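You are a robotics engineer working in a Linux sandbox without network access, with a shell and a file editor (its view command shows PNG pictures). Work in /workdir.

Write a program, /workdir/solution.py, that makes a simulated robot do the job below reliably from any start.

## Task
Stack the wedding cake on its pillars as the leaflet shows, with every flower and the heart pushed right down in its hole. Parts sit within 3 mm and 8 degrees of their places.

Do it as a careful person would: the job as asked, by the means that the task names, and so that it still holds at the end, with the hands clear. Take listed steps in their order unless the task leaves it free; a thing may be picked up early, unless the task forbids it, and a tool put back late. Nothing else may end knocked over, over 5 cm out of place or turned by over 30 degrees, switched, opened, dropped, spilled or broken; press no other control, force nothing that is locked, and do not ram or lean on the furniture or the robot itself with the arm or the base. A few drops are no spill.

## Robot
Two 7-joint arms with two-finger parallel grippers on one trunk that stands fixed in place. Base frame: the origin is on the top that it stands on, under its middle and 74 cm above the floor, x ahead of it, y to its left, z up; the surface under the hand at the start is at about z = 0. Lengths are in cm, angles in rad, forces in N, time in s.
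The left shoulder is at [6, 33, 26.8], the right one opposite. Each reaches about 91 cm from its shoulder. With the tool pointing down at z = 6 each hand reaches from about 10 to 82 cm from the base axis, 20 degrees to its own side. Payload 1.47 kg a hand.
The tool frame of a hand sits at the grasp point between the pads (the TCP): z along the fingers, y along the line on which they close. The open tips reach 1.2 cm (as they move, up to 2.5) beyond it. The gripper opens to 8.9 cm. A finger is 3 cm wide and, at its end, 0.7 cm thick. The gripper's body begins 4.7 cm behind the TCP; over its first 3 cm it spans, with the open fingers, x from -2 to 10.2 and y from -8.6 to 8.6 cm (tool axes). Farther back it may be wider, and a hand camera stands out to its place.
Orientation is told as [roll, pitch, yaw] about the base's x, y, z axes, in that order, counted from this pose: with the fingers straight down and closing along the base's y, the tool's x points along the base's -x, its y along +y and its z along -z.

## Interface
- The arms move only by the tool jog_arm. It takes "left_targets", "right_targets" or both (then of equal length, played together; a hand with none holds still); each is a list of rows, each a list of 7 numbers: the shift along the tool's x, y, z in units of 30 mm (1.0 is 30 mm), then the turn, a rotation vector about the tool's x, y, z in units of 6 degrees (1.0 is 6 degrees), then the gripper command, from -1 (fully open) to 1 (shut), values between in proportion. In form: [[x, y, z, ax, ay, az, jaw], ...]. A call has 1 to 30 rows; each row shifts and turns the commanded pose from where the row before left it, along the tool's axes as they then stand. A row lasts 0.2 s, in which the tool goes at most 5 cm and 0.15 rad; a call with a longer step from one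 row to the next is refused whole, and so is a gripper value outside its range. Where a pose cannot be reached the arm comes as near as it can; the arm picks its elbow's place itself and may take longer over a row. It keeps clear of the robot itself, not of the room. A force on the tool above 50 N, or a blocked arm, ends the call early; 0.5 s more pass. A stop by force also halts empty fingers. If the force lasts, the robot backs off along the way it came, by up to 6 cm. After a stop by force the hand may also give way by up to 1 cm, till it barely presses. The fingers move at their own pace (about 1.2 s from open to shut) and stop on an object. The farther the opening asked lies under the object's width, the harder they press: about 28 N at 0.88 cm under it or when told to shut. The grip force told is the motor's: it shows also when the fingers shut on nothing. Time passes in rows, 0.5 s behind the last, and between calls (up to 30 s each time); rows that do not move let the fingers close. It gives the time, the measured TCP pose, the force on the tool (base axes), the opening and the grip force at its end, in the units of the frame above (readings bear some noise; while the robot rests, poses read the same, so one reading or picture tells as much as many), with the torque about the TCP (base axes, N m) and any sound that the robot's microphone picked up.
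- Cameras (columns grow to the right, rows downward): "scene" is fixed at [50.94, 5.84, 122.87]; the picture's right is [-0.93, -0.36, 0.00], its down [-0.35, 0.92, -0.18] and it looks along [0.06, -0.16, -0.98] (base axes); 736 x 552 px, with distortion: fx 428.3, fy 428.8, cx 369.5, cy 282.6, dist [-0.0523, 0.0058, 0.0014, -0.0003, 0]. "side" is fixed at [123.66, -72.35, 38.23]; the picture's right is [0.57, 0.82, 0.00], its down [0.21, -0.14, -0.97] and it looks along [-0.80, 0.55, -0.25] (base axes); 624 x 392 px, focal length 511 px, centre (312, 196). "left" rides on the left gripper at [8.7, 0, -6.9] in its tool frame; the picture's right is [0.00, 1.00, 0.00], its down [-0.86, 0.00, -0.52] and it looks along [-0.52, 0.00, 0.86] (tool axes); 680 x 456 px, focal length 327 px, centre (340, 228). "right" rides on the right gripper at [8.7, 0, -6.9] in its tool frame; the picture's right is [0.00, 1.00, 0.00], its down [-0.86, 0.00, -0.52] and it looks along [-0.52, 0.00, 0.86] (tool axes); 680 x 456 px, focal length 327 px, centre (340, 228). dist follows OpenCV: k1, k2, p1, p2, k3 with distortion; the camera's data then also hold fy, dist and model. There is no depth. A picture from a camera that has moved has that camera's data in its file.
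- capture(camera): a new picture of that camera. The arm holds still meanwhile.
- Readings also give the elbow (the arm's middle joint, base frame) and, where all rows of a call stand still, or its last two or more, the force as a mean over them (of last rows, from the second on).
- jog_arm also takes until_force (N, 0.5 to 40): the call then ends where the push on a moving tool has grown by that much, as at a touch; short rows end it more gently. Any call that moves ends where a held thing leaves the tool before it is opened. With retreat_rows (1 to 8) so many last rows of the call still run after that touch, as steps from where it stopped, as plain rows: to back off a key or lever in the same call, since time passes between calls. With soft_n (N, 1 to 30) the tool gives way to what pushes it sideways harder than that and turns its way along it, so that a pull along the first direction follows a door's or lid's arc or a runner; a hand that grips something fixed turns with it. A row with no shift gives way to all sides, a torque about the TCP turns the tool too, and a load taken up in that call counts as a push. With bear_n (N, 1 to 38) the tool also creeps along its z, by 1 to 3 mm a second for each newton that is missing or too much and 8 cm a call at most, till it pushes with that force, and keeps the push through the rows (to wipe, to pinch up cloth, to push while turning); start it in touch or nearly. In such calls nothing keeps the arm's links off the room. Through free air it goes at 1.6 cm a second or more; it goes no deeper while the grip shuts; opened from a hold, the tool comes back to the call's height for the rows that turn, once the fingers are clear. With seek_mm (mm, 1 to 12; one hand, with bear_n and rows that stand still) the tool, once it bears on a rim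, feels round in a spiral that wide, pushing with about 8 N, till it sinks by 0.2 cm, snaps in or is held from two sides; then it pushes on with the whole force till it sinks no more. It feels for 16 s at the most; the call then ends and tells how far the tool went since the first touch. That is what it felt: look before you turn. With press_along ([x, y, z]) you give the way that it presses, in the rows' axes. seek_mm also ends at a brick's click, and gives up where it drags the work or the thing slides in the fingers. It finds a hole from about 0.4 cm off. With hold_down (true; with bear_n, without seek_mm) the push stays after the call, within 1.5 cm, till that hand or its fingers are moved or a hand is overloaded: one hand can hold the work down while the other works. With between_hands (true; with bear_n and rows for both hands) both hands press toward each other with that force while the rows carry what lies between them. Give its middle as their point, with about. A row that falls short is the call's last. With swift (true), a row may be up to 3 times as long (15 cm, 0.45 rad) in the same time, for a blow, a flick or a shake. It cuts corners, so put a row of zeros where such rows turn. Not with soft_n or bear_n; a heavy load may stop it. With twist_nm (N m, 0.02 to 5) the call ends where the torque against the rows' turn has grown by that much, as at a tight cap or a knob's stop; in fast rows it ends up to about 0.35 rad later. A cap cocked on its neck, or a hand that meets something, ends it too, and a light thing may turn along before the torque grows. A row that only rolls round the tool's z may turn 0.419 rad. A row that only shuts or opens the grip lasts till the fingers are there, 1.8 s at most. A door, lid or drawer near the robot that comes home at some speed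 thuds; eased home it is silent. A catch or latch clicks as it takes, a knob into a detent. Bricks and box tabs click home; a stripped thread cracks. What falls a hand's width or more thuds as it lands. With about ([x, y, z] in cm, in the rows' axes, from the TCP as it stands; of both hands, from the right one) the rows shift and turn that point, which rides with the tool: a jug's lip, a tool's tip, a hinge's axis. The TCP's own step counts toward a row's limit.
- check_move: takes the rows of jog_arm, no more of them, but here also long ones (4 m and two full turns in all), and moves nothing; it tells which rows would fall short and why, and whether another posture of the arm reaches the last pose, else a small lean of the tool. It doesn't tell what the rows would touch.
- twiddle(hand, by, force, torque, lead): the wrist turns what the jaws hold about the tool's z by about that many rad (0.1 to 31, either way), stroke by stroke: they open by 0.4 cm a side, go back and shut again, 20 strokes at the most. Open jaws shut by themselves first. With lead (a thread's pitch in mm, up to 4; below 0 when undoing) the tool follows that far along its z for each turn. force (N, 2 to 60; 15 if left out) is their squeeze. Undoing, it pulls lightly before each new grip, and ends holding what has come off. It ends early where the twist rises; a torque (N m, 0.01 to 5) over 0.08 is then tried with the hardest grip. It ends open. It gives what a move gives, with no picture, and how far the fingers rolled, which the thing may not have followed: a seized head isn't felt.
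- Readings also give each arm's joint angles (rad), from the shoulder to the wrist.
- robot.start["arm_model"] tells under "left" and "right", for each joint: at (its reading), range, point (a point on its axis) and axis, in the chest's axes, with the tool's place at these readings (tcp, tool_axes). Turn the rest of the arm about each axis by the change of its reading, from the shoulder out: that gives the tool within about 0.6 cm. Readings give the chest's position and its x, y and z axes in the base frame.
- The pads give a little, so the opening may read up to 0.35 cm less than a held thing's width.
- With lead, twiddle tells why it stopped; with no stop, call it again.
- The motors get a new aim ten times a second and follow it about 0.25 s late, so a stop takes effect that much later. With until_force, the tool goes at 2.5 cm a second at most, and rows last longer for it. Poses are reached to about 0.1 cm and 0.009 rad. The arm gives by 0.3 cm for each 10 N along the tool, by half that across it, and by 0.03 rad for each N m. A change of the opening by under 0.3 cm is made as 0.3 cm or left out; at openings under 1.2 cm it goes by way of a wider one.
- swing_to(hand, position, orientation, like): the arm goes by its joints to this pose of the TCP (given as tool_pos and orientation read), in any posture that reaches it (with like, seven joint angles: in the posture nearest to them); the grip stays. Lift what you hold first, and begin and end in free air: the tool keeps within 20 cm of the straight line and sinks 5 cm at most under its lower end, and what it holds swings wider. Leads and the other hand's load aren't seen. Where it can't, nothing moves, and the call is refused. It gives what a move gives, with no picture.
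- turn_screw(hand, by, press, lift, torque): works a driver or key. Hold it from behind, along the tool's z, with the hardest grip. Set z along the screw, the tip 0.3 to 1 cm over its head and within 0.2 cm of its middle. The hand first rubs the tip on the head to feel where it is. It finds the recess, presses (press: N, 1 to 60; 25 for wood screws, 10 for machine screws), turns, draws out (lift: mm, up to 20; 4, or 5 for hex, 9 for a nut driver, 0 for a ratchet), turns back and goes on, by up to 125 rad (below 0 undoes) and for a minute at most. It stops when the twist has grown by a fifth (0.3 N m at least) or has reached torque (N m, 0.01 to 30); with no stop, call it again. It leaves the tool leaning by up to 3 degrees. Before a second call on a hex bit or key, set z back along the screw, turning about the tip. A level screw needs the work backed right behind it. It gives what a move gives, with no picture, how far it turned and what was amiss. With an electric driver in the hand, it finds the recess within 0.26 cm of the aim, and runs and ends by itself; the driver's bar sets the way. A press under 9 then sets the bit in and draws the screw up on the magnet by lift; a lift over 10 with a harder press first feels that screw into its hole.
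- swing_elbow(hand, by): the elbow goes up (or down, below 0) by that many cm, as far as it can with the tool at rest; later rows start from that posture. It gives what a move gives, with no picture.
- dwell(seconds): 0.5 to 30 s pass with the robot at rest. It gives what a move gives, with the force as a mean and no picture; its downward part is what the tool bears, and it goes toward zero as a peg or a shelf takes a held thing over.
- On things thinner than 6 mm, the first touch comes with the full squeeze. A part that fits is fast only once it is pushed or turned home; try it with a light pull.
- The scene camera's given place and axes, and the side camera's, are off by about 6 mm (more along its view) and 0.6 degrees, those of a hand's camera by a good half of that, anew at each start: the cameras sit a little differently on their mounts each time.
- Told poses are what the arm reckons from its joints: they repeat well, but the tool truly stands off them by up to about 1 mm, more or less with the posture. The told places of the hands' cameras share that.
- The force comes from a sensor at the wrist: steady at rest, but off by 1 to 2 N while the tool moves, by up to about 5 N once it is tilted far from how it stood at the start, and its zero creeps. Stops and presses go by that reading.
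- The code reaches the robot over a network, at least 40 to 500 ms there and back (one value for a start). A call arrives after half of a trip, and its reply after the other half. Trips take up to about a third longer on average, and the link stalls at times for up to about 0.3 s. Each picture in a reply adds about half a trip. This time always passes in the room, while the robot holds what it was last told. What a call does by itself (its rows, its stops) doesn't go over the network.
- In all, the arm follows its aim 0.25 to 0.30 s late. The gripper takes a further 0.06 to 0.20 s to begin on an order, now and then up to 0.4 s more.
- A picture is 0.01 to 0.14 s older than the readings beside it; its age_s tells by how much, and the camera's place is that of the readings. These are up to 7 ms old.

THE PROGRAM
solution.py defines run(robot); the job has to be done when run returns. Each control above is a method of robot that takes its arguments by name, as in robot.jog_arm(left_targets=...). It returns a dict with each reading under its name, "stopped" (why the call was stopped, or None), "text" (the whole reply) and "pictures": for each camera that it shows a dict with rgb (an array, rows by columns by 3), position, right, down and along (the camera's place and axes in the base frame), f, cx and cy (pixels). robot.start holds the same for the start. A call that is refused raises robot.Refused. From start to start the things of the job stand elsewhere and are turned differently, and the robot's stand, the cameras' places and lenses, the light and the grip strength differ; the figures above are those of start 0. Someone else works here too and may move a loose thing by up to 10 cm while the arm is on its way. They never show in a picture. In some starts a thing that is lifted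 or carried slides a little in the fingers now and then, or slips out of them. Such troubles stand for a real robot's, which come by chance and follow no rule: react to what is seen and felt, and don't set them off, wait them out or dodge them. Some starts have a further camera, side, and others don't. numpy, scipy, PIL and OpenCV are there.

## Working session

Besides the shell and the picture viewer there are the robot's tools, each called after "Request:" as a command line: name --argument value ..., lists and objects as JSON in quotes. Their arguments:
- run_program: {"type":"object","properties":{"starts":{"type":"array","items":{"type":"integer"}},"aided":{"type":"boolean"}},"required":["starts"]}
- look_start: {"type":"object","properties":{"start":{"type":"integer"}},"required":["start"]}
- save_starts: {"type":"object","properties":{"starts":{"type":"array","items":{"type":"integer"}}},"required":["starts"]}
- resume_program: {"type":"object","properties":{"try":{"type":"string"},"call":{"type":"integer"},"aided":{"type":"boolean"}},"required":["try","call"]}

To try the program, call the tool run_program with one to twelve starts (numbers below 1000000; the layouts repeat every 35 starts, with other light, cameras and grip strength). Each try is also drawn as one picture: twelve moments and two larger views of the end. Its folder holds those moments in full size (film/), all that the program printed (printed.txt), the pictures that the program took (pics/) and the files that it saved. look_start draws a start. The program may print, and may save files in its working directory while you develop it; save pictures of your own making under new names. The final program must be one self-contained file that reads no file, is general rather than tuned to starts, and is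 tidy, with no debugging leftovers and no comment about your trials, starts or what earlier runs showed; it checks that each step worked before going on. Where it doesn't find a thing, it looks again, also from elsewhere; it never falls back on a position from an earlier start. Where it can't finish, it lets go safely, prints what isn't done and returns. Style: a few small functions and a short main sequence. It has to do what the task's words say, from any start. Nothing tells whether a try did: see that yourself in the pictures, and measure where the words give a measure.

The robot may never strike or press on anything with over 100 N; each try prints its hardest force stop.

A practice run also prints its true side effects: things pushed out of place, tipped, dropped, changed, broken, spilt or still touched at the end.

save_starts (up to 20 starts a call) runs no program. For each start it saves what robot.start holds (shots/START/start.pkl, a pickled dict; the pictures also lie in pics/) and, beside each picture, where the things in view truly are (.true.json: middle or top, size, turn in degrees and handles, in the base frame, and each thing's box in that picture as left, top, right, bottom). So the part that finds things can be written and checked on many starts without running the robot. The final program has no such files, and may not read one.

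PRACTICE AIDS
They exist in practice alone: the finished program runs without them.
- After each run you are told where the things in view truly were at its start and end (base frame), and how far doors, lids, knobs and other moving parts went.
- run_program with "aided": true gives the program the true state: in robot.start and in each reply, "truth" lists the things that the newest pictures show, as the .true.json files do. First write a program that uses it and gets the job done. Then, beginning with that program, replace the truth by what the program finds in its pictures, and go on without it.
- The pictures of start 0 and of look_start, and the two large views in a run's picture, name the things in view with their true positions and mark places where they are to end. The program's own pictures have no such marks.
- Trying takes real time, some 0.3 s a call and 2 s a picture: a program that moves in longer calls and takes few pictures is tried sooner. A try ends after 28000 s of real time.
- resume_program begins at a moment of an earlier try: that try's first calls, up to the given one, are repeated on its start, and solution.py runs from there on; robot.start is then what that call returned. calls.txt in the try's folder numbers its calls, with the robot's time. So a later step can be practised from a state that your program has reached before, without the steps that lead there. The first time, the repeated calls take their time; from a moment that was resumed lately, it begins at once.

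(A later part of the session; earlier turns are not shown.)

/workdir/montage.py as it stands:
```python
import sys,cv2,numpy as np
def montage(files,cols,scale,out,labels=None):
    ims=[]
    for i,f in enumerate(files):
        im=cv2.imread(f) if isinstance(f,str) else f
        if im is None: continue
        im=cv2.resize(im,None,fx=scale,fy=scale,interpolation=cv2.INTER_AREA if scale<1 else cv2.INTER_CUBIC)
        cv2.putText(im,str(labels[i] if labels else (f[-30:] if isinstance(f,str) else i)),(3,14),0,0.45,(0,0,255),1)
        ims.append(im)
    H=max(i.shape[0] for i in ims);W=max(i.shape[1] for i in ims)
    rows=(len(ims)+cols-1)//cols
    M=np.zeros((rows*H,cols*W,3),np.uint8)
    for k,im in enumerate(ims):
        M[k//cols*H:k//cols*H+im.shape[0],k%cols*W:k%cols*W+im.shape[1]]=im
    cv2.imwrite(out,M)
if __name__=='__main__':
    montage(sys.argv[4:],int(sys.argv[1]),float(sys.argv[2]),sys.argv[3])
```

View /workdir/tmp/m1.png

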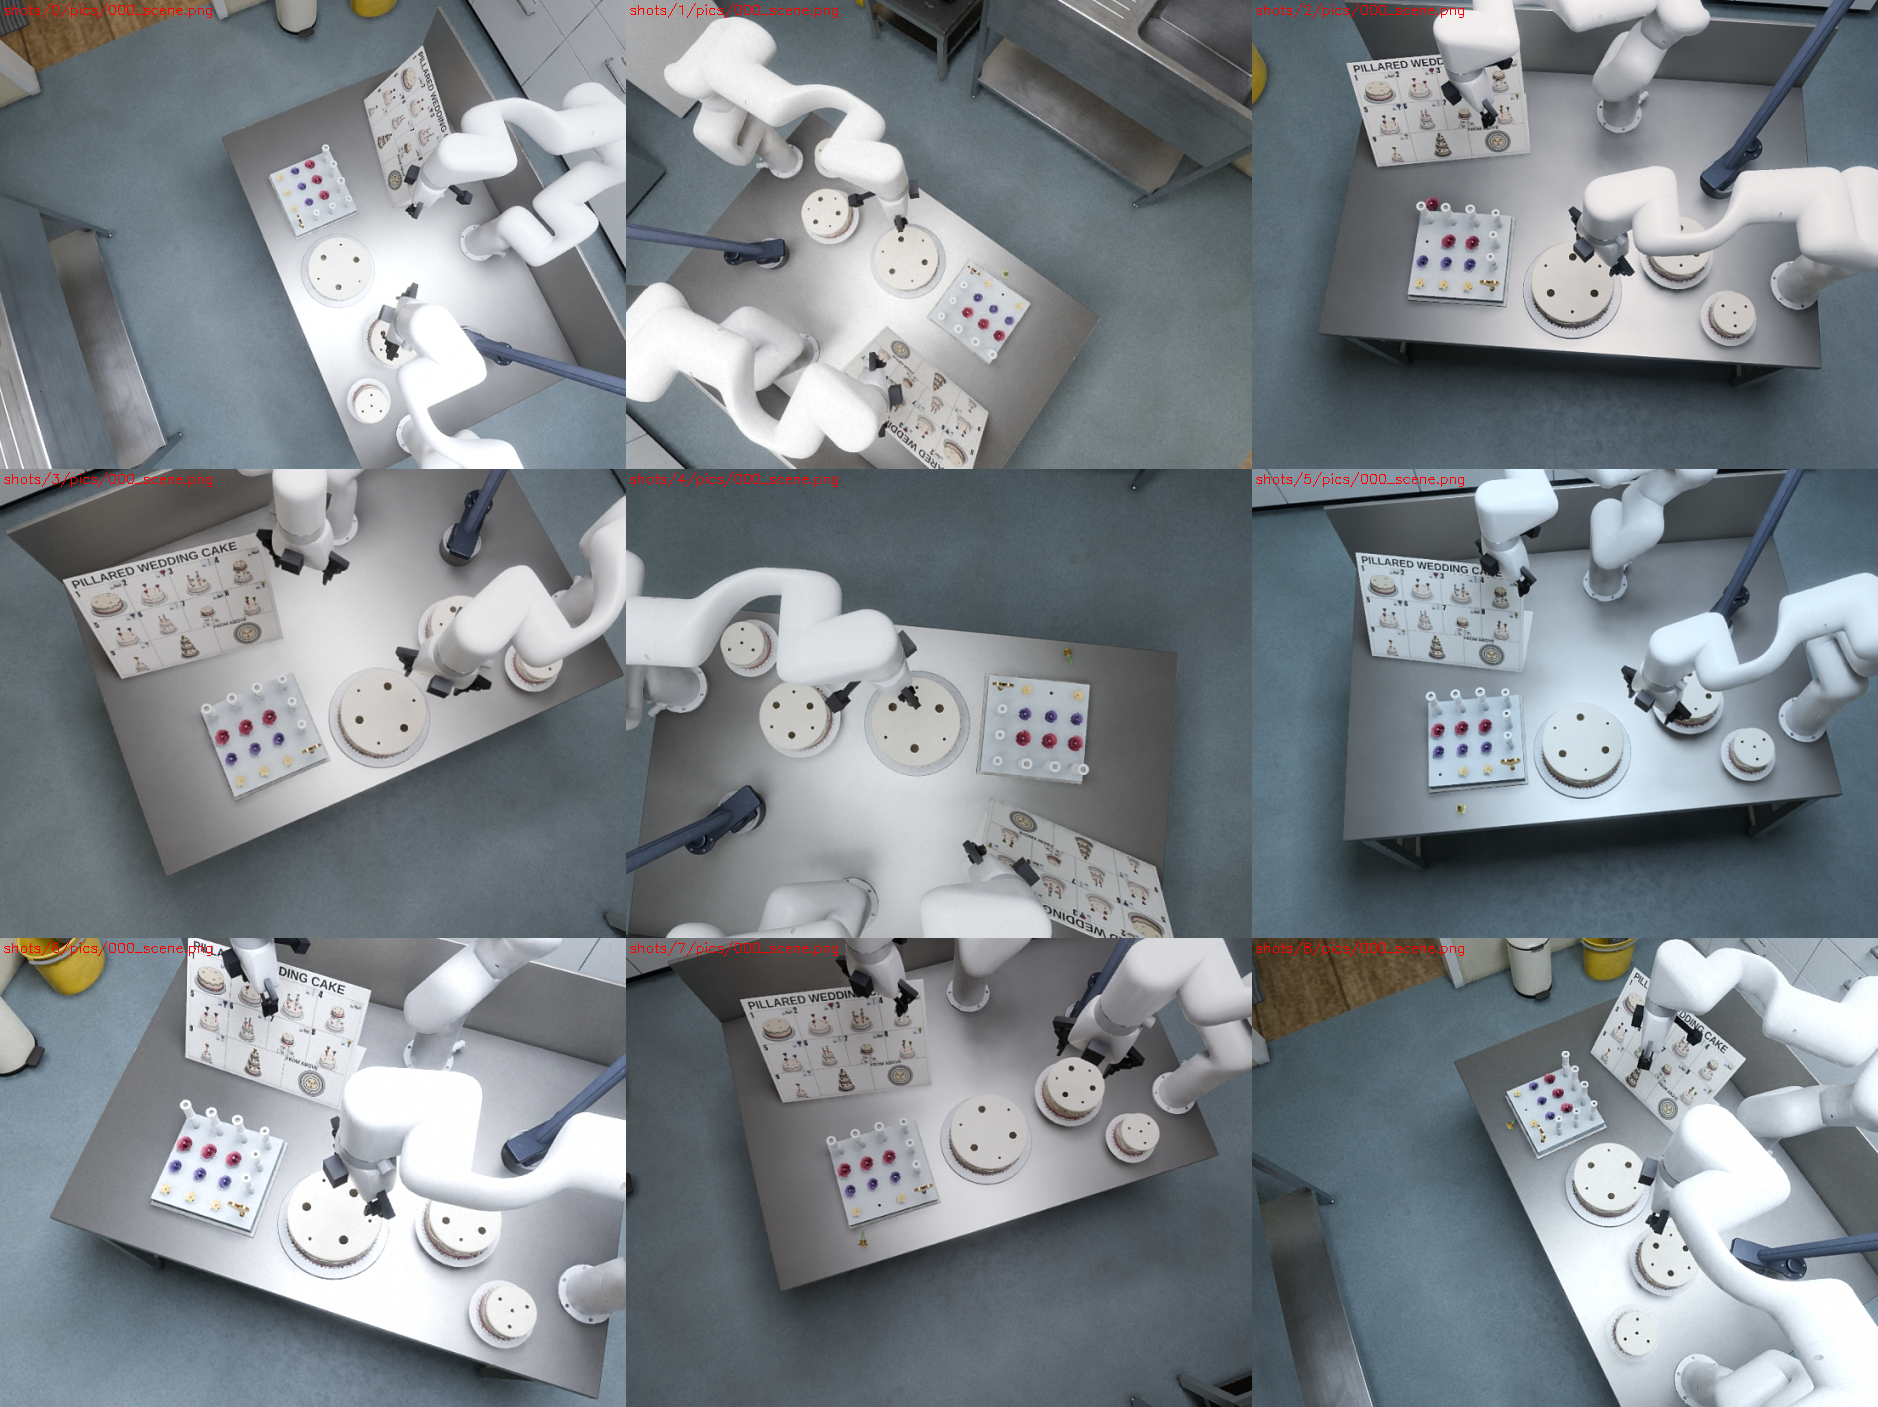

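```bash
cd /workdir; cat > geo.py <<'E'
import numpy as np,cv2,pickle,json,glob
def project(p,P):
    P=np.asarray(P,float)
    d=P-np.asarray(p['position'])
    z=d@np.asarray(p['along']);x=d@np.asarray(p['right'])/z;y=d@np.asarray(p['down'])/z
    if p.get('dist') is not None:
        k1,k2,p1,p2,k3=p['dist'];r2=x*x+y*y;g=1+k1*r2+k2*r2*r2+k3*r2**3
        x,y=x*g+2*p1*x*y+p2*(r2+2*x*x),y*g+p1*(r2+2*y*y)+2*p2*x*y
    return np.stack([p['cx']+p['f']*x,p['cy']+p.get('fy',p['f'])*y],-1)
def ortho(p,x0,x1,y0,y1,z,res):
    X,Y=np.meshgrid(np.arange(x0,x1,res),np.arange(y1,y0,-res))
    uv=project(p,np.stack([X,Y,np.full_like(X,z)],-1)).astype(np.float32)
    return cv2.remap(p['rgb'],uv[...,0],uv[...,1],cv2.INTER_CUBIC)
def load(i): return pickle.load(open(f'shots/{i}/start.pkl','rb'))
def truth(i):
    T={}
    for f in glob.glob(f'shots/{i}/pics/*.true.json'):
        for t in json.load(open(f))['things']:
            T[(t['name'],tuple(t['centre']))]=t
    return list(T.values())
E
python3 - <<'E'
from geo import *
from montage import montage
ims=[ortho(load(i)['pictures']['scene'],0,100,-70,45,2,0.25)[...,::-1].copy() for i in range(35)]
montage(ims[:20],5,1,'tmp/m1.png');montage(ims[20:],5,1,'tmp/m2.png',labels=list(range(20,35)))
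for i in range(35):
    T=truth(i)
    print(i,[(t['name'],t['centre'],t['size'],t['yaw'],t['tilt']) for t in T if t['tilt']!=0], [ (t['centre'],t['yaw']) for t in T if t['name'].startswith('long')][:1])
for i in range(40):
    s=load(i);print(i,[(k,p['rgb'].shape[:2],p['f'],p.get('dist') is not None) for k,p in s['pictures'].items()], s['pictures']['scene']['position'])
E
```

```text
0 [] [([65.5, -40.6, 7.4], 135.0)]
1 [] [([65.5, -40.6, 7.4], 135.0)]
2 [] [([65.5, -40.6, 7.4], 135.0)]
3 [] [([65.5, -40.6, 7.4], 135.0)]
4 [] [([65.5, -40.6, 7.4], 135.0)]
5 [('yellow sugar daisy', [80.1, -19.7, 2.0], [2.4, 2.3, 4.0], -129.0, 180)] [([65.5, -40.6, 7.4], 135.0)]
6 [] [([65.5, -40.6, 7.4], 135.0)]
7 [] [([65.5, -40.6, 7.4], 135.0)]
8 [] [([65.5, -40.6, 7.4], 135.0)]
9 [] [([65.5, -40.6, 7.4], 135.0)]
10 [('yellow sugar daisy', [79.0, -27.4, 0.8], [2.4, 2.3, 4.0], 20.0, 72)] [([61.9, -44.1, 7.4], 135.0)]
11 [('small sugar rose', [72.6, -7.8, 2.2], [2.8, 2.7, 4.3], 3.0, 180)] [([65.5, -40.6, 7.4], 135.0)]
12 [] [([65.5, -40.6, 7.4], 135.0)]
13 [] [([65.5, -40.6, 7.4], 135.0)]
14 [] [([65.5, -40.6, 7.4], 135.0)]
15 [] [([65.5, -40.6, 7.4], 135.0)]
16 [] [([61.9, -44.1, 7.4], 135.0)]
17 [('small sugar rose', [69.9, -8.8, 2.2], [2.8, 2.7, 4.3], -154.0, 180), ('yellow sugar daisy', [81.4, -26.2, 0.8], [2.4, 2.3, 4.0], -151.0, 72)] [([65.5, -40.6, 7.4], 135.0)]
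18 [('yellow sugar daisy', [79.5, -23.7, 2.0], [2.4, 2.3, 4.0], 136.0, 180)] [([61.9, -44.1, 7.4], 135.0)]
19 [] [([65.5, -40.6, 7.4], 135.0)]
20 [] [([65.5, -40.6, 7.4], 135.0)]
21 [] [([58.4, -40.6, 7.4], 135.0)]
22 [] [([65.5, -40.6, 7.4], 135.0)]
23 [] [([65.5, -40.6, 7.4], 135.0)]
24 [] [([65.5, -40.6, 7.4], 135.0)]
25 [] [([65.5, -40.6, 7.4], 135.0)]
26 [] [([65.5, -40.6, 7.4], 135.0)]
27 [] [([65.5, -40.6, 7.4], 135.0)]
28 [] [([65.5, -40.6, 7.4], 135.0)]
29 [] [([61.9, -44.1, 7.4], 135.0)]
30 [] [([65.5, -40.6, 7.4], 135.0)]
31 [] [([61.9, -44.1, 7.4], 135.0)]
32 [('small sugar rose', [74.1, -9.2, 2.2], [2.8, 2.7, 4.3], -59.0, 180)] [([65.5, -40.6, 7.4], 135.0)]
33 [('small sugar rose', [74.6, -8.8, 2.2], [2.8, 2.7, 4.3], 45.0, 180)] [([65.5, -40.6, 7.4], 135.0)]
34 [] [([65.5, -40.6, 7.4], 135.0)]
0 [('scene', (552, 736), 428.3, True), ('right', (456, 680), 327.3, False), ('left', (456, 680), 327.3, False), ('side', (392, 624), 510.8, False)] [ 50.94   5.84 122.87]
1 [('scene', (552, 736), 411.4, True), ('right', (456, 680), 327.3, False), ('left', (456, 680), 327.3, False), ('side', (392, 624), 493.1, False)] [ 52.67 -24.3  116.28]
2 [('scene', (552, 736), 710.6, True), ('right', (456, 680), 327.3, False), ('left', (456, 680), 327.3, False), ('side', (392, 624), 524.8, False)] [ 75.61  24.97 148.89]
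3 [('scene', (552, 736), 587.1, True), ('right', (456, 680), 327.3, False), ('left', (456, 680), 327.3, False), ('side', (392, 624), 538.5, False)] [ 74.72 -11.53 120.83]
4 [('scene', (552, 736), 611.9, True), ('right', (456, 680), 327.3, False), ('left', (456, 680), 327.3, False), ('side', (392, 624), 532.0, False)] [ 44.81 -18.56 123.48]
5 [('scene', (552, 736), 710.6, True), ('right', (456, 680), 327.3, False), ('left', (456, 680), 327.3, False), ('side', (392, 624), 538.5, False)] [ 87.5   22.32 147.46]
6 [('scene', (552, 736), 605.1, True), ('right', (456, 680), 327.3, False), ('left', (456, 680), 327.3, False), ('side', (392, 624), 527.6, False)] [ 64.89  19.47 112.94]
7 [('scene', (552, 736), 499.5, True), ('right', (456, 680), 327.3, False), ('left', (456, 680), 327.3, False), ('side', (392, 624), 510.1, False)] [ 78.51  -5.36 112.32]
8 [('scene', (552, 736), 450.2, True), ('right', (456, 680), 327.3, False), ('left', (456, 680), 327.3, False), ('side', (392, 624), 508.1, False)] [ 41.88  29.71 106.19]
9 [('scene', (552, 736), 562.1, True), ('right', (456, 680), 327.3, False), ('left', (456, 680), 327.3, False), ('side', (392, 624), 538.5, False)] [ 73.93  -0.82 119.24]
10 [('scene', (552, 736), 435.6, True), ('right', (456, 680), 327.3, False), ('left', (456, 680), 327.3, False), ('side', (392, 624), 441.2, False)] [ 43.17  -4.22 115.31]
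11 [('scene', (552, 736), 641.3, True), ('right', (456, 680), 327.3, False), ('left', (456, 680), 327.3, False), ('side', (392, 624), 538.5, False)] [ 85.14 -16.71 115.46]
12 [('scene', (552, 736), 600.6, True), ('right', (456, 680), 327.3, False), ('left', (456, 680), 327.3, False), ('side', (392, 624), 525.8, False)] [ 74.85   6.89 112.81]
13 [('scene', (552, 736), 710.6, True), ('right', (456, 680), 327.3, False), ('left', (456, 680), 327.3, False), ('side', (392, 624), 516.8, False)] [ 87.42   7.78 147.61]
14 [('scene', (552, 736), 574.5, True), ('right', (456, 680), 327.3, False), ('left', (456, 680), 327.3, False), ('side', (392, 624), 489.3, False)] [ 79.79   2.74 116.  ]
15 [('scene', (552, 736), 578.6, True), ('right', (456, 680), 327.3, False), ('left', (456, 680), 327.3, False), ('side', (392, 624), 537.1, False)] [ 32.76 -18.06 120.85]
16 [('scene', (552, 736), 687.3, True), ('right', (456, 680), 327.3, False), ('left', (456, 680), 327.3, False), ('side', (392, 624), 538.5, False)] [ 64.87   9.22 113.65]
17 [('scene', (552, 736), 554.5, True), ('right', (456, 680), 327.3, False), ('left', (456, 680), 327.3, False), ('side', (392, 624), 504.5, False)] [ 78.92 -11.2  121.36]
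18 [('scene', (552, 736), 526.3, True), ('right', (456, 680), 327.3, False), ('left', (456, 680), 327.3, False), ('side', (392, 624), 522.0, False)] [ 57.58 -15.87 120.86]
19 [('scene', (552, 736), 710.6, True), ('right', (456, 680), 327.3, False), ('left', (456, 680), 327.3, False), ('side', (392, 624), 527.0, False)] [ 88.14  15.45 150.63]
20 [('scene', (552, 736), 585.2, True), ('right', (456, 680), 327.3, False), ('left', (456, 680), 327.3, False), ('side', (392, 624), 538.5, False)] [ 82.61   5.98 118.31]
21 [('scene', (552, 736), 710.6, True), ('right', (456, 680), 327.3, False), ('left', (456, 680), 327.3, False), ('side', (392, 624), 455.1, False)] [ 61.61  11.1  145.74]
22 [('scene', (552, 736), 600.8, True), ('right', (456, 680), 327.3, False), ('left', (456, 680), 327.3, False), ('side', (392, 624), 473.7, False)] [ 7.1580e+01 -9.0000e-02  1.0878e+02]
23 [('scene', (552, 736), 629.9, True), ('right', (456, 680), 327.3, False), ('left', (456, 680), 327.3, False), ('side', (392, 624), 538.5, False)] [ 66.46   0.94 120.02]
24 [('scene', (552, 736), 610.1, True), ('right', (456, 680), 327.3, False), ('left', (456, 680), 327.3, False), ('side', (392, 624), 534.5, False)] [ 75.31  15.16 113.57]
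25 [('scene', (552, 736), 710.6, True), ('right', (456, 680), 327.3, False), ('left', (456, 680), 327.3, False), ('side', (392, 624), 538.5, False)] [ 90.39   6.98 147.95]
26 [('scene', (552, 736), 529.7, True), ('right', (456, 680), 327.3, False), ('left', (456, 680), 327.3, False), ('side', (392, 624), 528.1, False)] [ 45.25 -19.17 118.47]
27 [('scene', (552, 736), 586.5, True), ('right', (456, 680), 327.3, False), ('left', (456, 680), 327.3, False), ('side', (392, 624), 511.1, False)] [ 66.87   0.86 112.76]
28 [('scene', (552, 736), 564.6, True), ('right', (456, 680), 327.3, False), ('left', (456, 680), 327.3, False), ('side', (392, 624), 538.5, False)] [ 31.66 -13.5  114.55]
29 [('scene', (552, 736), 575.5, True), ('right', (456, 680), 327.3, False), ('left', (456, 680), 327.3, False), ('side', (392, 624), 538.5, False)] [ 70.71  -7.11 114.16]
30 [('scene', (552, 736), 615.5, True), ('right', (456, 680), 327.3, False), ('left', (456, 680), 327.3, False), ('side', (392, 624), 538.5, False)] [ 55.54   3.23 118.63]
31 [('scene', (552, 736), 579.2, True), ('right', (456, 680), 327.3, False), ('left', (456, 680), 327.3, False), ('side', (392, 624), 518.7, False)] [ 69.31  -5.77 117.84]
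32 [('scene', (552, 736), 710.6, True), ('right', (456, 680), 327.3, False), ('left', (456, 680), 327.3, False), ('side', (392, 624), 529.2, False)] [ 95.02  15.79 145.74]
33 [('scene', (552, 736), 589.2, True), ('right', (456, 680), 327.3, False), ('left', (456, 680), 327.3, False), ('side', (392, 624), 508.0, False)] [ 62.29   8.7  114.28]
34 [('scene', (552, 736), 630.6, True), ('right', (456, 680), 327.3, False), ('left', (456, 680), 327.3, False), ('side', (392, 624), 522.9, False)] [ 76.18  19.26 116.74]
35 [('scene', (552, 736), 480.0, True), ('right', (456, 680), 327.3, False), ('left', (456, 680), 327.3, False), ('side', (392, 624), 530.1, False)] [ 23.87 -10.88 122.18]
36 [('scene', (552, 736), 607.7, True), ('right', (456, 680), 327.3, False), ('left', (456, 680), 327.3, False), ('side', (392, 624), 537.2, False)] [ 73.32   8.97 112.94]
37 [('scene', (552, 736), 518.9, True), ('right', (456, 680), 327.3, False), ('left', (456, 680), 327.3, False), ('side', (392, 624), 538.5, False)] [ 56.59  24.12 115.34]
38 [('scene', (552, 736), 571.7, True), ('right', (456, 680), 327.3, False), ('left', (456, 680), 327.3, False), ('side', (392, 624), 538.5, False)] [ 80.02   1.99 118.89]
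39 [('scene', (552, 736), 710.6, True), ('right', (456, 680), 327.3, False), ('left', (456, 680), 327.3, False), ('side', (392, 624), 494.8, False)] [ 98.1    7.38 146.96]
```

View /workdir/tmp/m1.png

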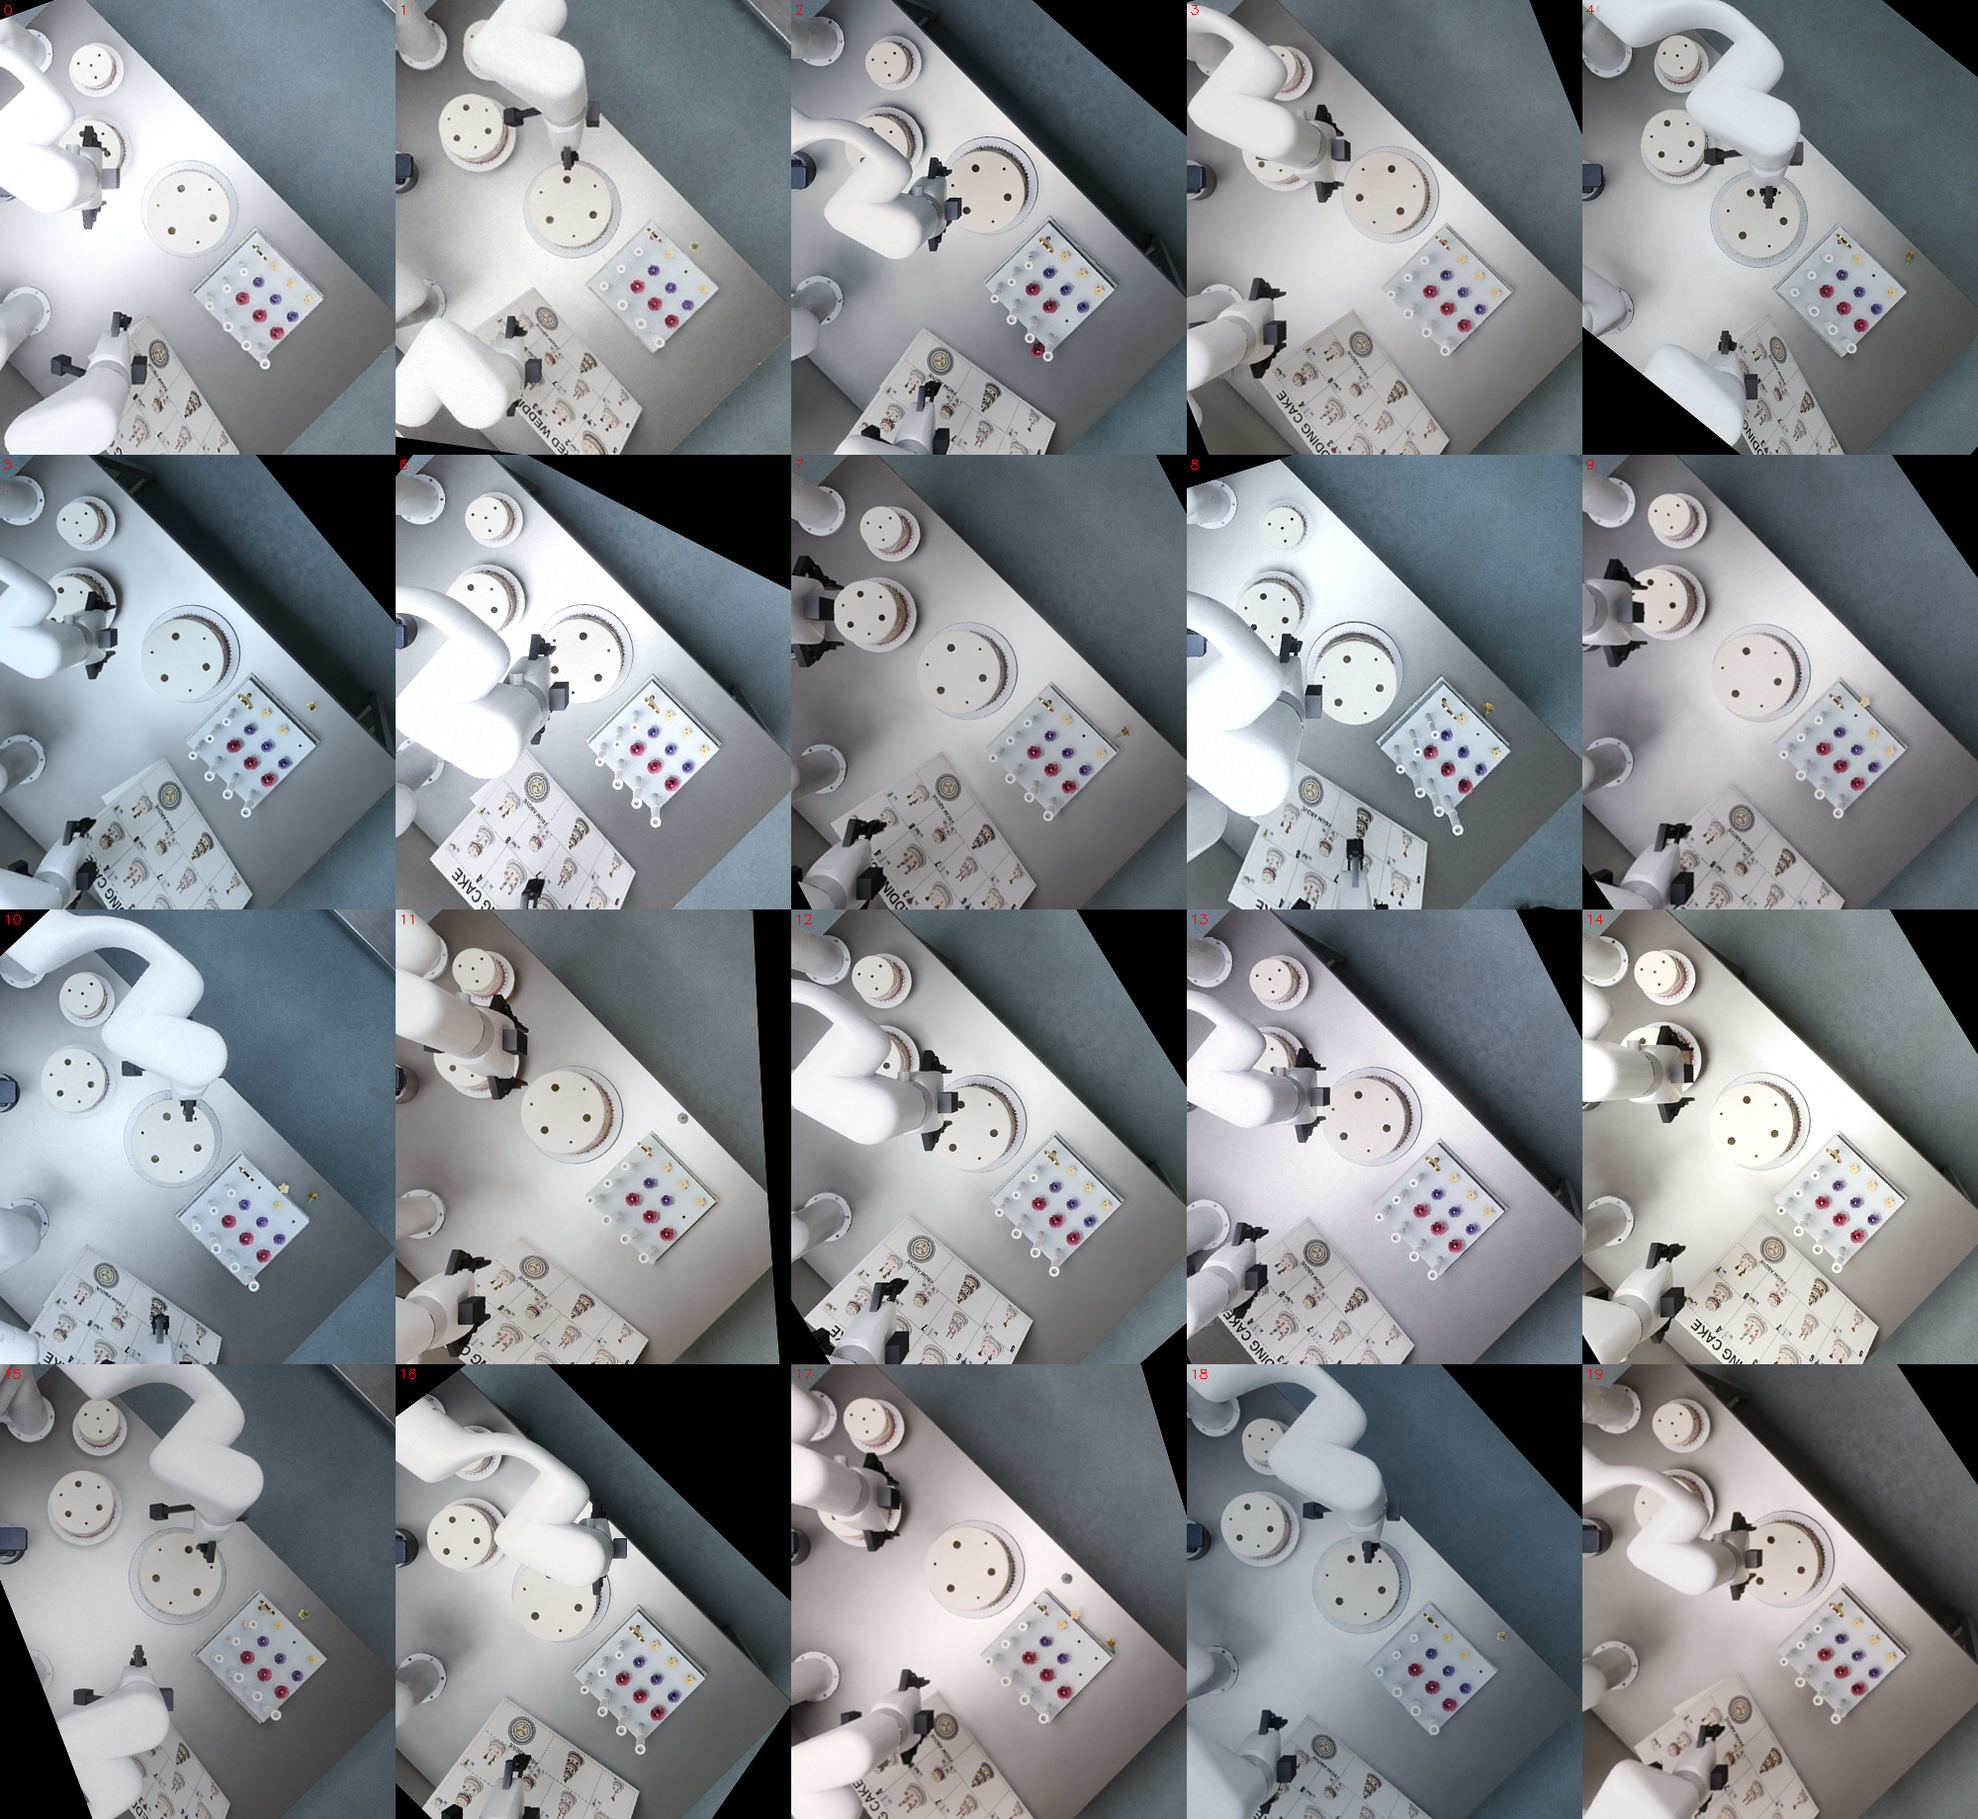

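View /workdir/tmp/m2.png

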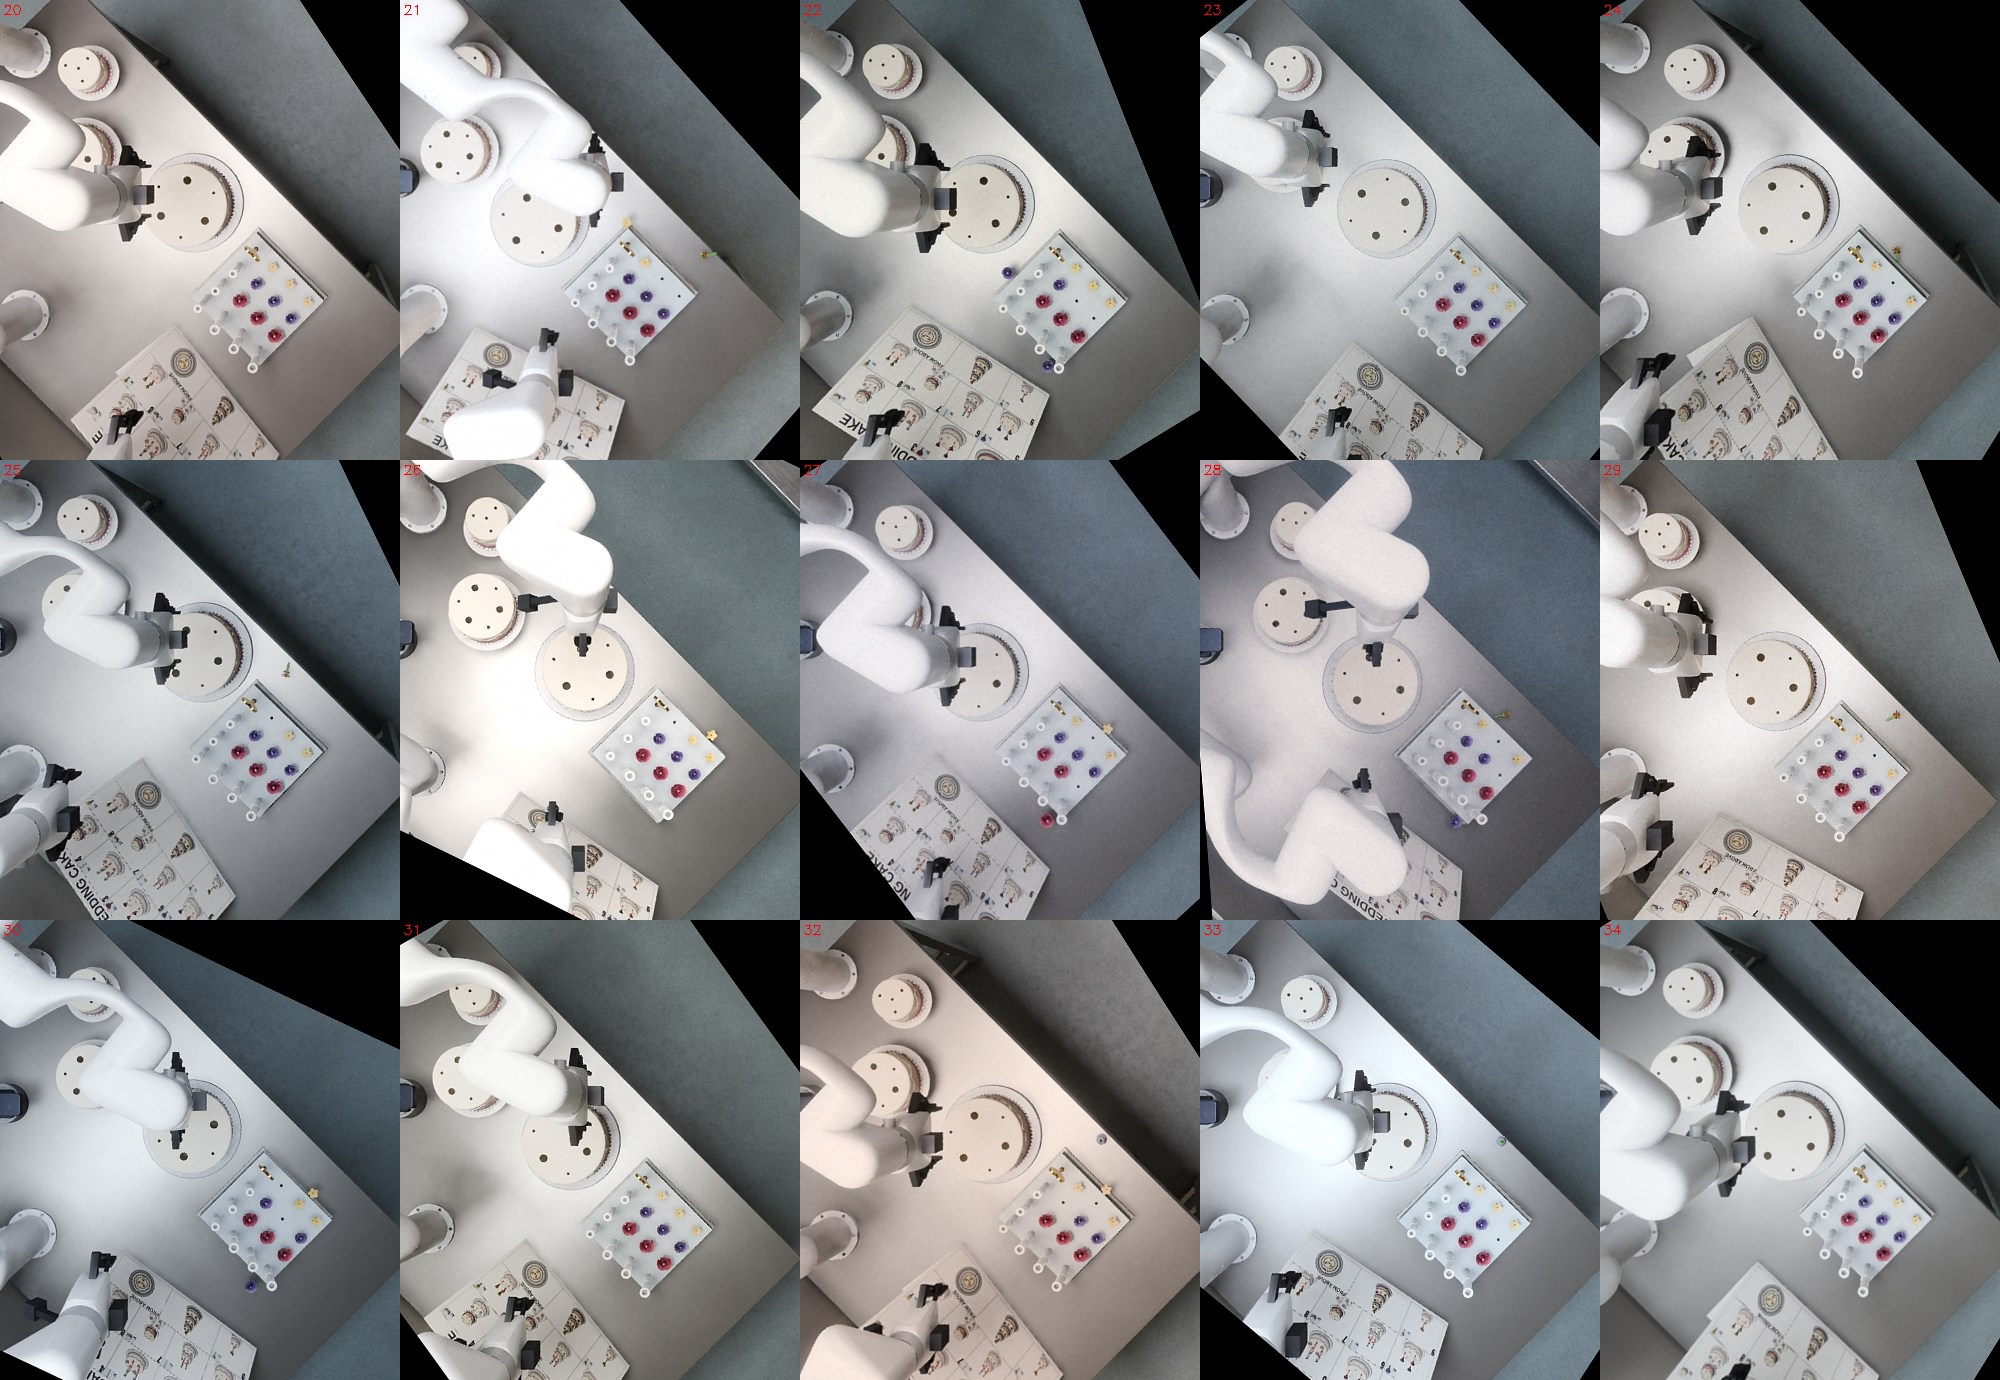

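```bash
cd /workdir; python3 - <<'E'
from geo import *
from montage import montage
ims=[];lab=[]
for i in [1,2,4,5,7,8,9,10,11,15,17,18,21,22,24,25,26,27,28,29,30,32,33]:
    p=load(i)['pictures']['side']
    c=project(p,[67,-26,5]).astype(int)
    im=cv2.getRectSubPix(p['rgb'],(260,170),(float(c[0]),float(c[1])))
    ims.append(im[...,::-1].copy());lab.append(i)
montage(ims[:12],3,2.4,'tmp/m1.png',labels=lab[:12]);montage(ims[12:],3,2.4,'tmp/m2.png',labels=lab[12:])
for i in range(35):
    T=truth(i)
    print(i,[(t['name'][:5],t['centre'],t['yaw'],t['tilt']) for t in T if 'sugar' in t['name'] and (t['yaw']!=135 or abs(t['foot_top_z'][0]-1.2)>.05)])
E
```

```text
0 []
1 []
2 [('large', [62.4, -44.0, 2.4], -38.0, 0)]
3 []
4 []
5 [('yello', [80.1, -19.7, 2.0], -129.0, 180)]
6 []
7 []
8 []
9 []
10 [('yello', [79.0, -27.4, 0.8], 20.0, 72)]
11 [('small', [72.6, -7.8, 2.2], 3.0, 180)]
12 []
13 []
14 []
15 []
16 []
17 [('small', [69.9, -8.8, 2.2], -154.0, 180), ('yello', [81.4, -26.2, 0.8], -151.0, 72)]
18 [('yello', [79.5, -23.7, 2.0], 136.0, 180)]
19 []
20 []
21 [('yello', [57.2, -10.7, 2.0], 59.0, 0)]
22 [('small', [62.1, -44.4, 2.2], -161.0, 0), ('small', [52.2, -21.5, 2.2], 69.0, 0)]
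23 []
24 []
25 []
26 []
27 [('large', [61.8, -44.8, 2.4], 7.0, 0)]
28 [('small', [62.4, -43.9, 2.2], 154.0, 0)]
29 []
30 [('small', [61.3, -45.0, 2.2], -146.0, 0)]
31 []
32 [('small', [74.1, -9.2, 2.2], -59.0, 180)]
33 [('small', [74.6, -8.8, 2.2], 45.0, 180)]
34 []
```

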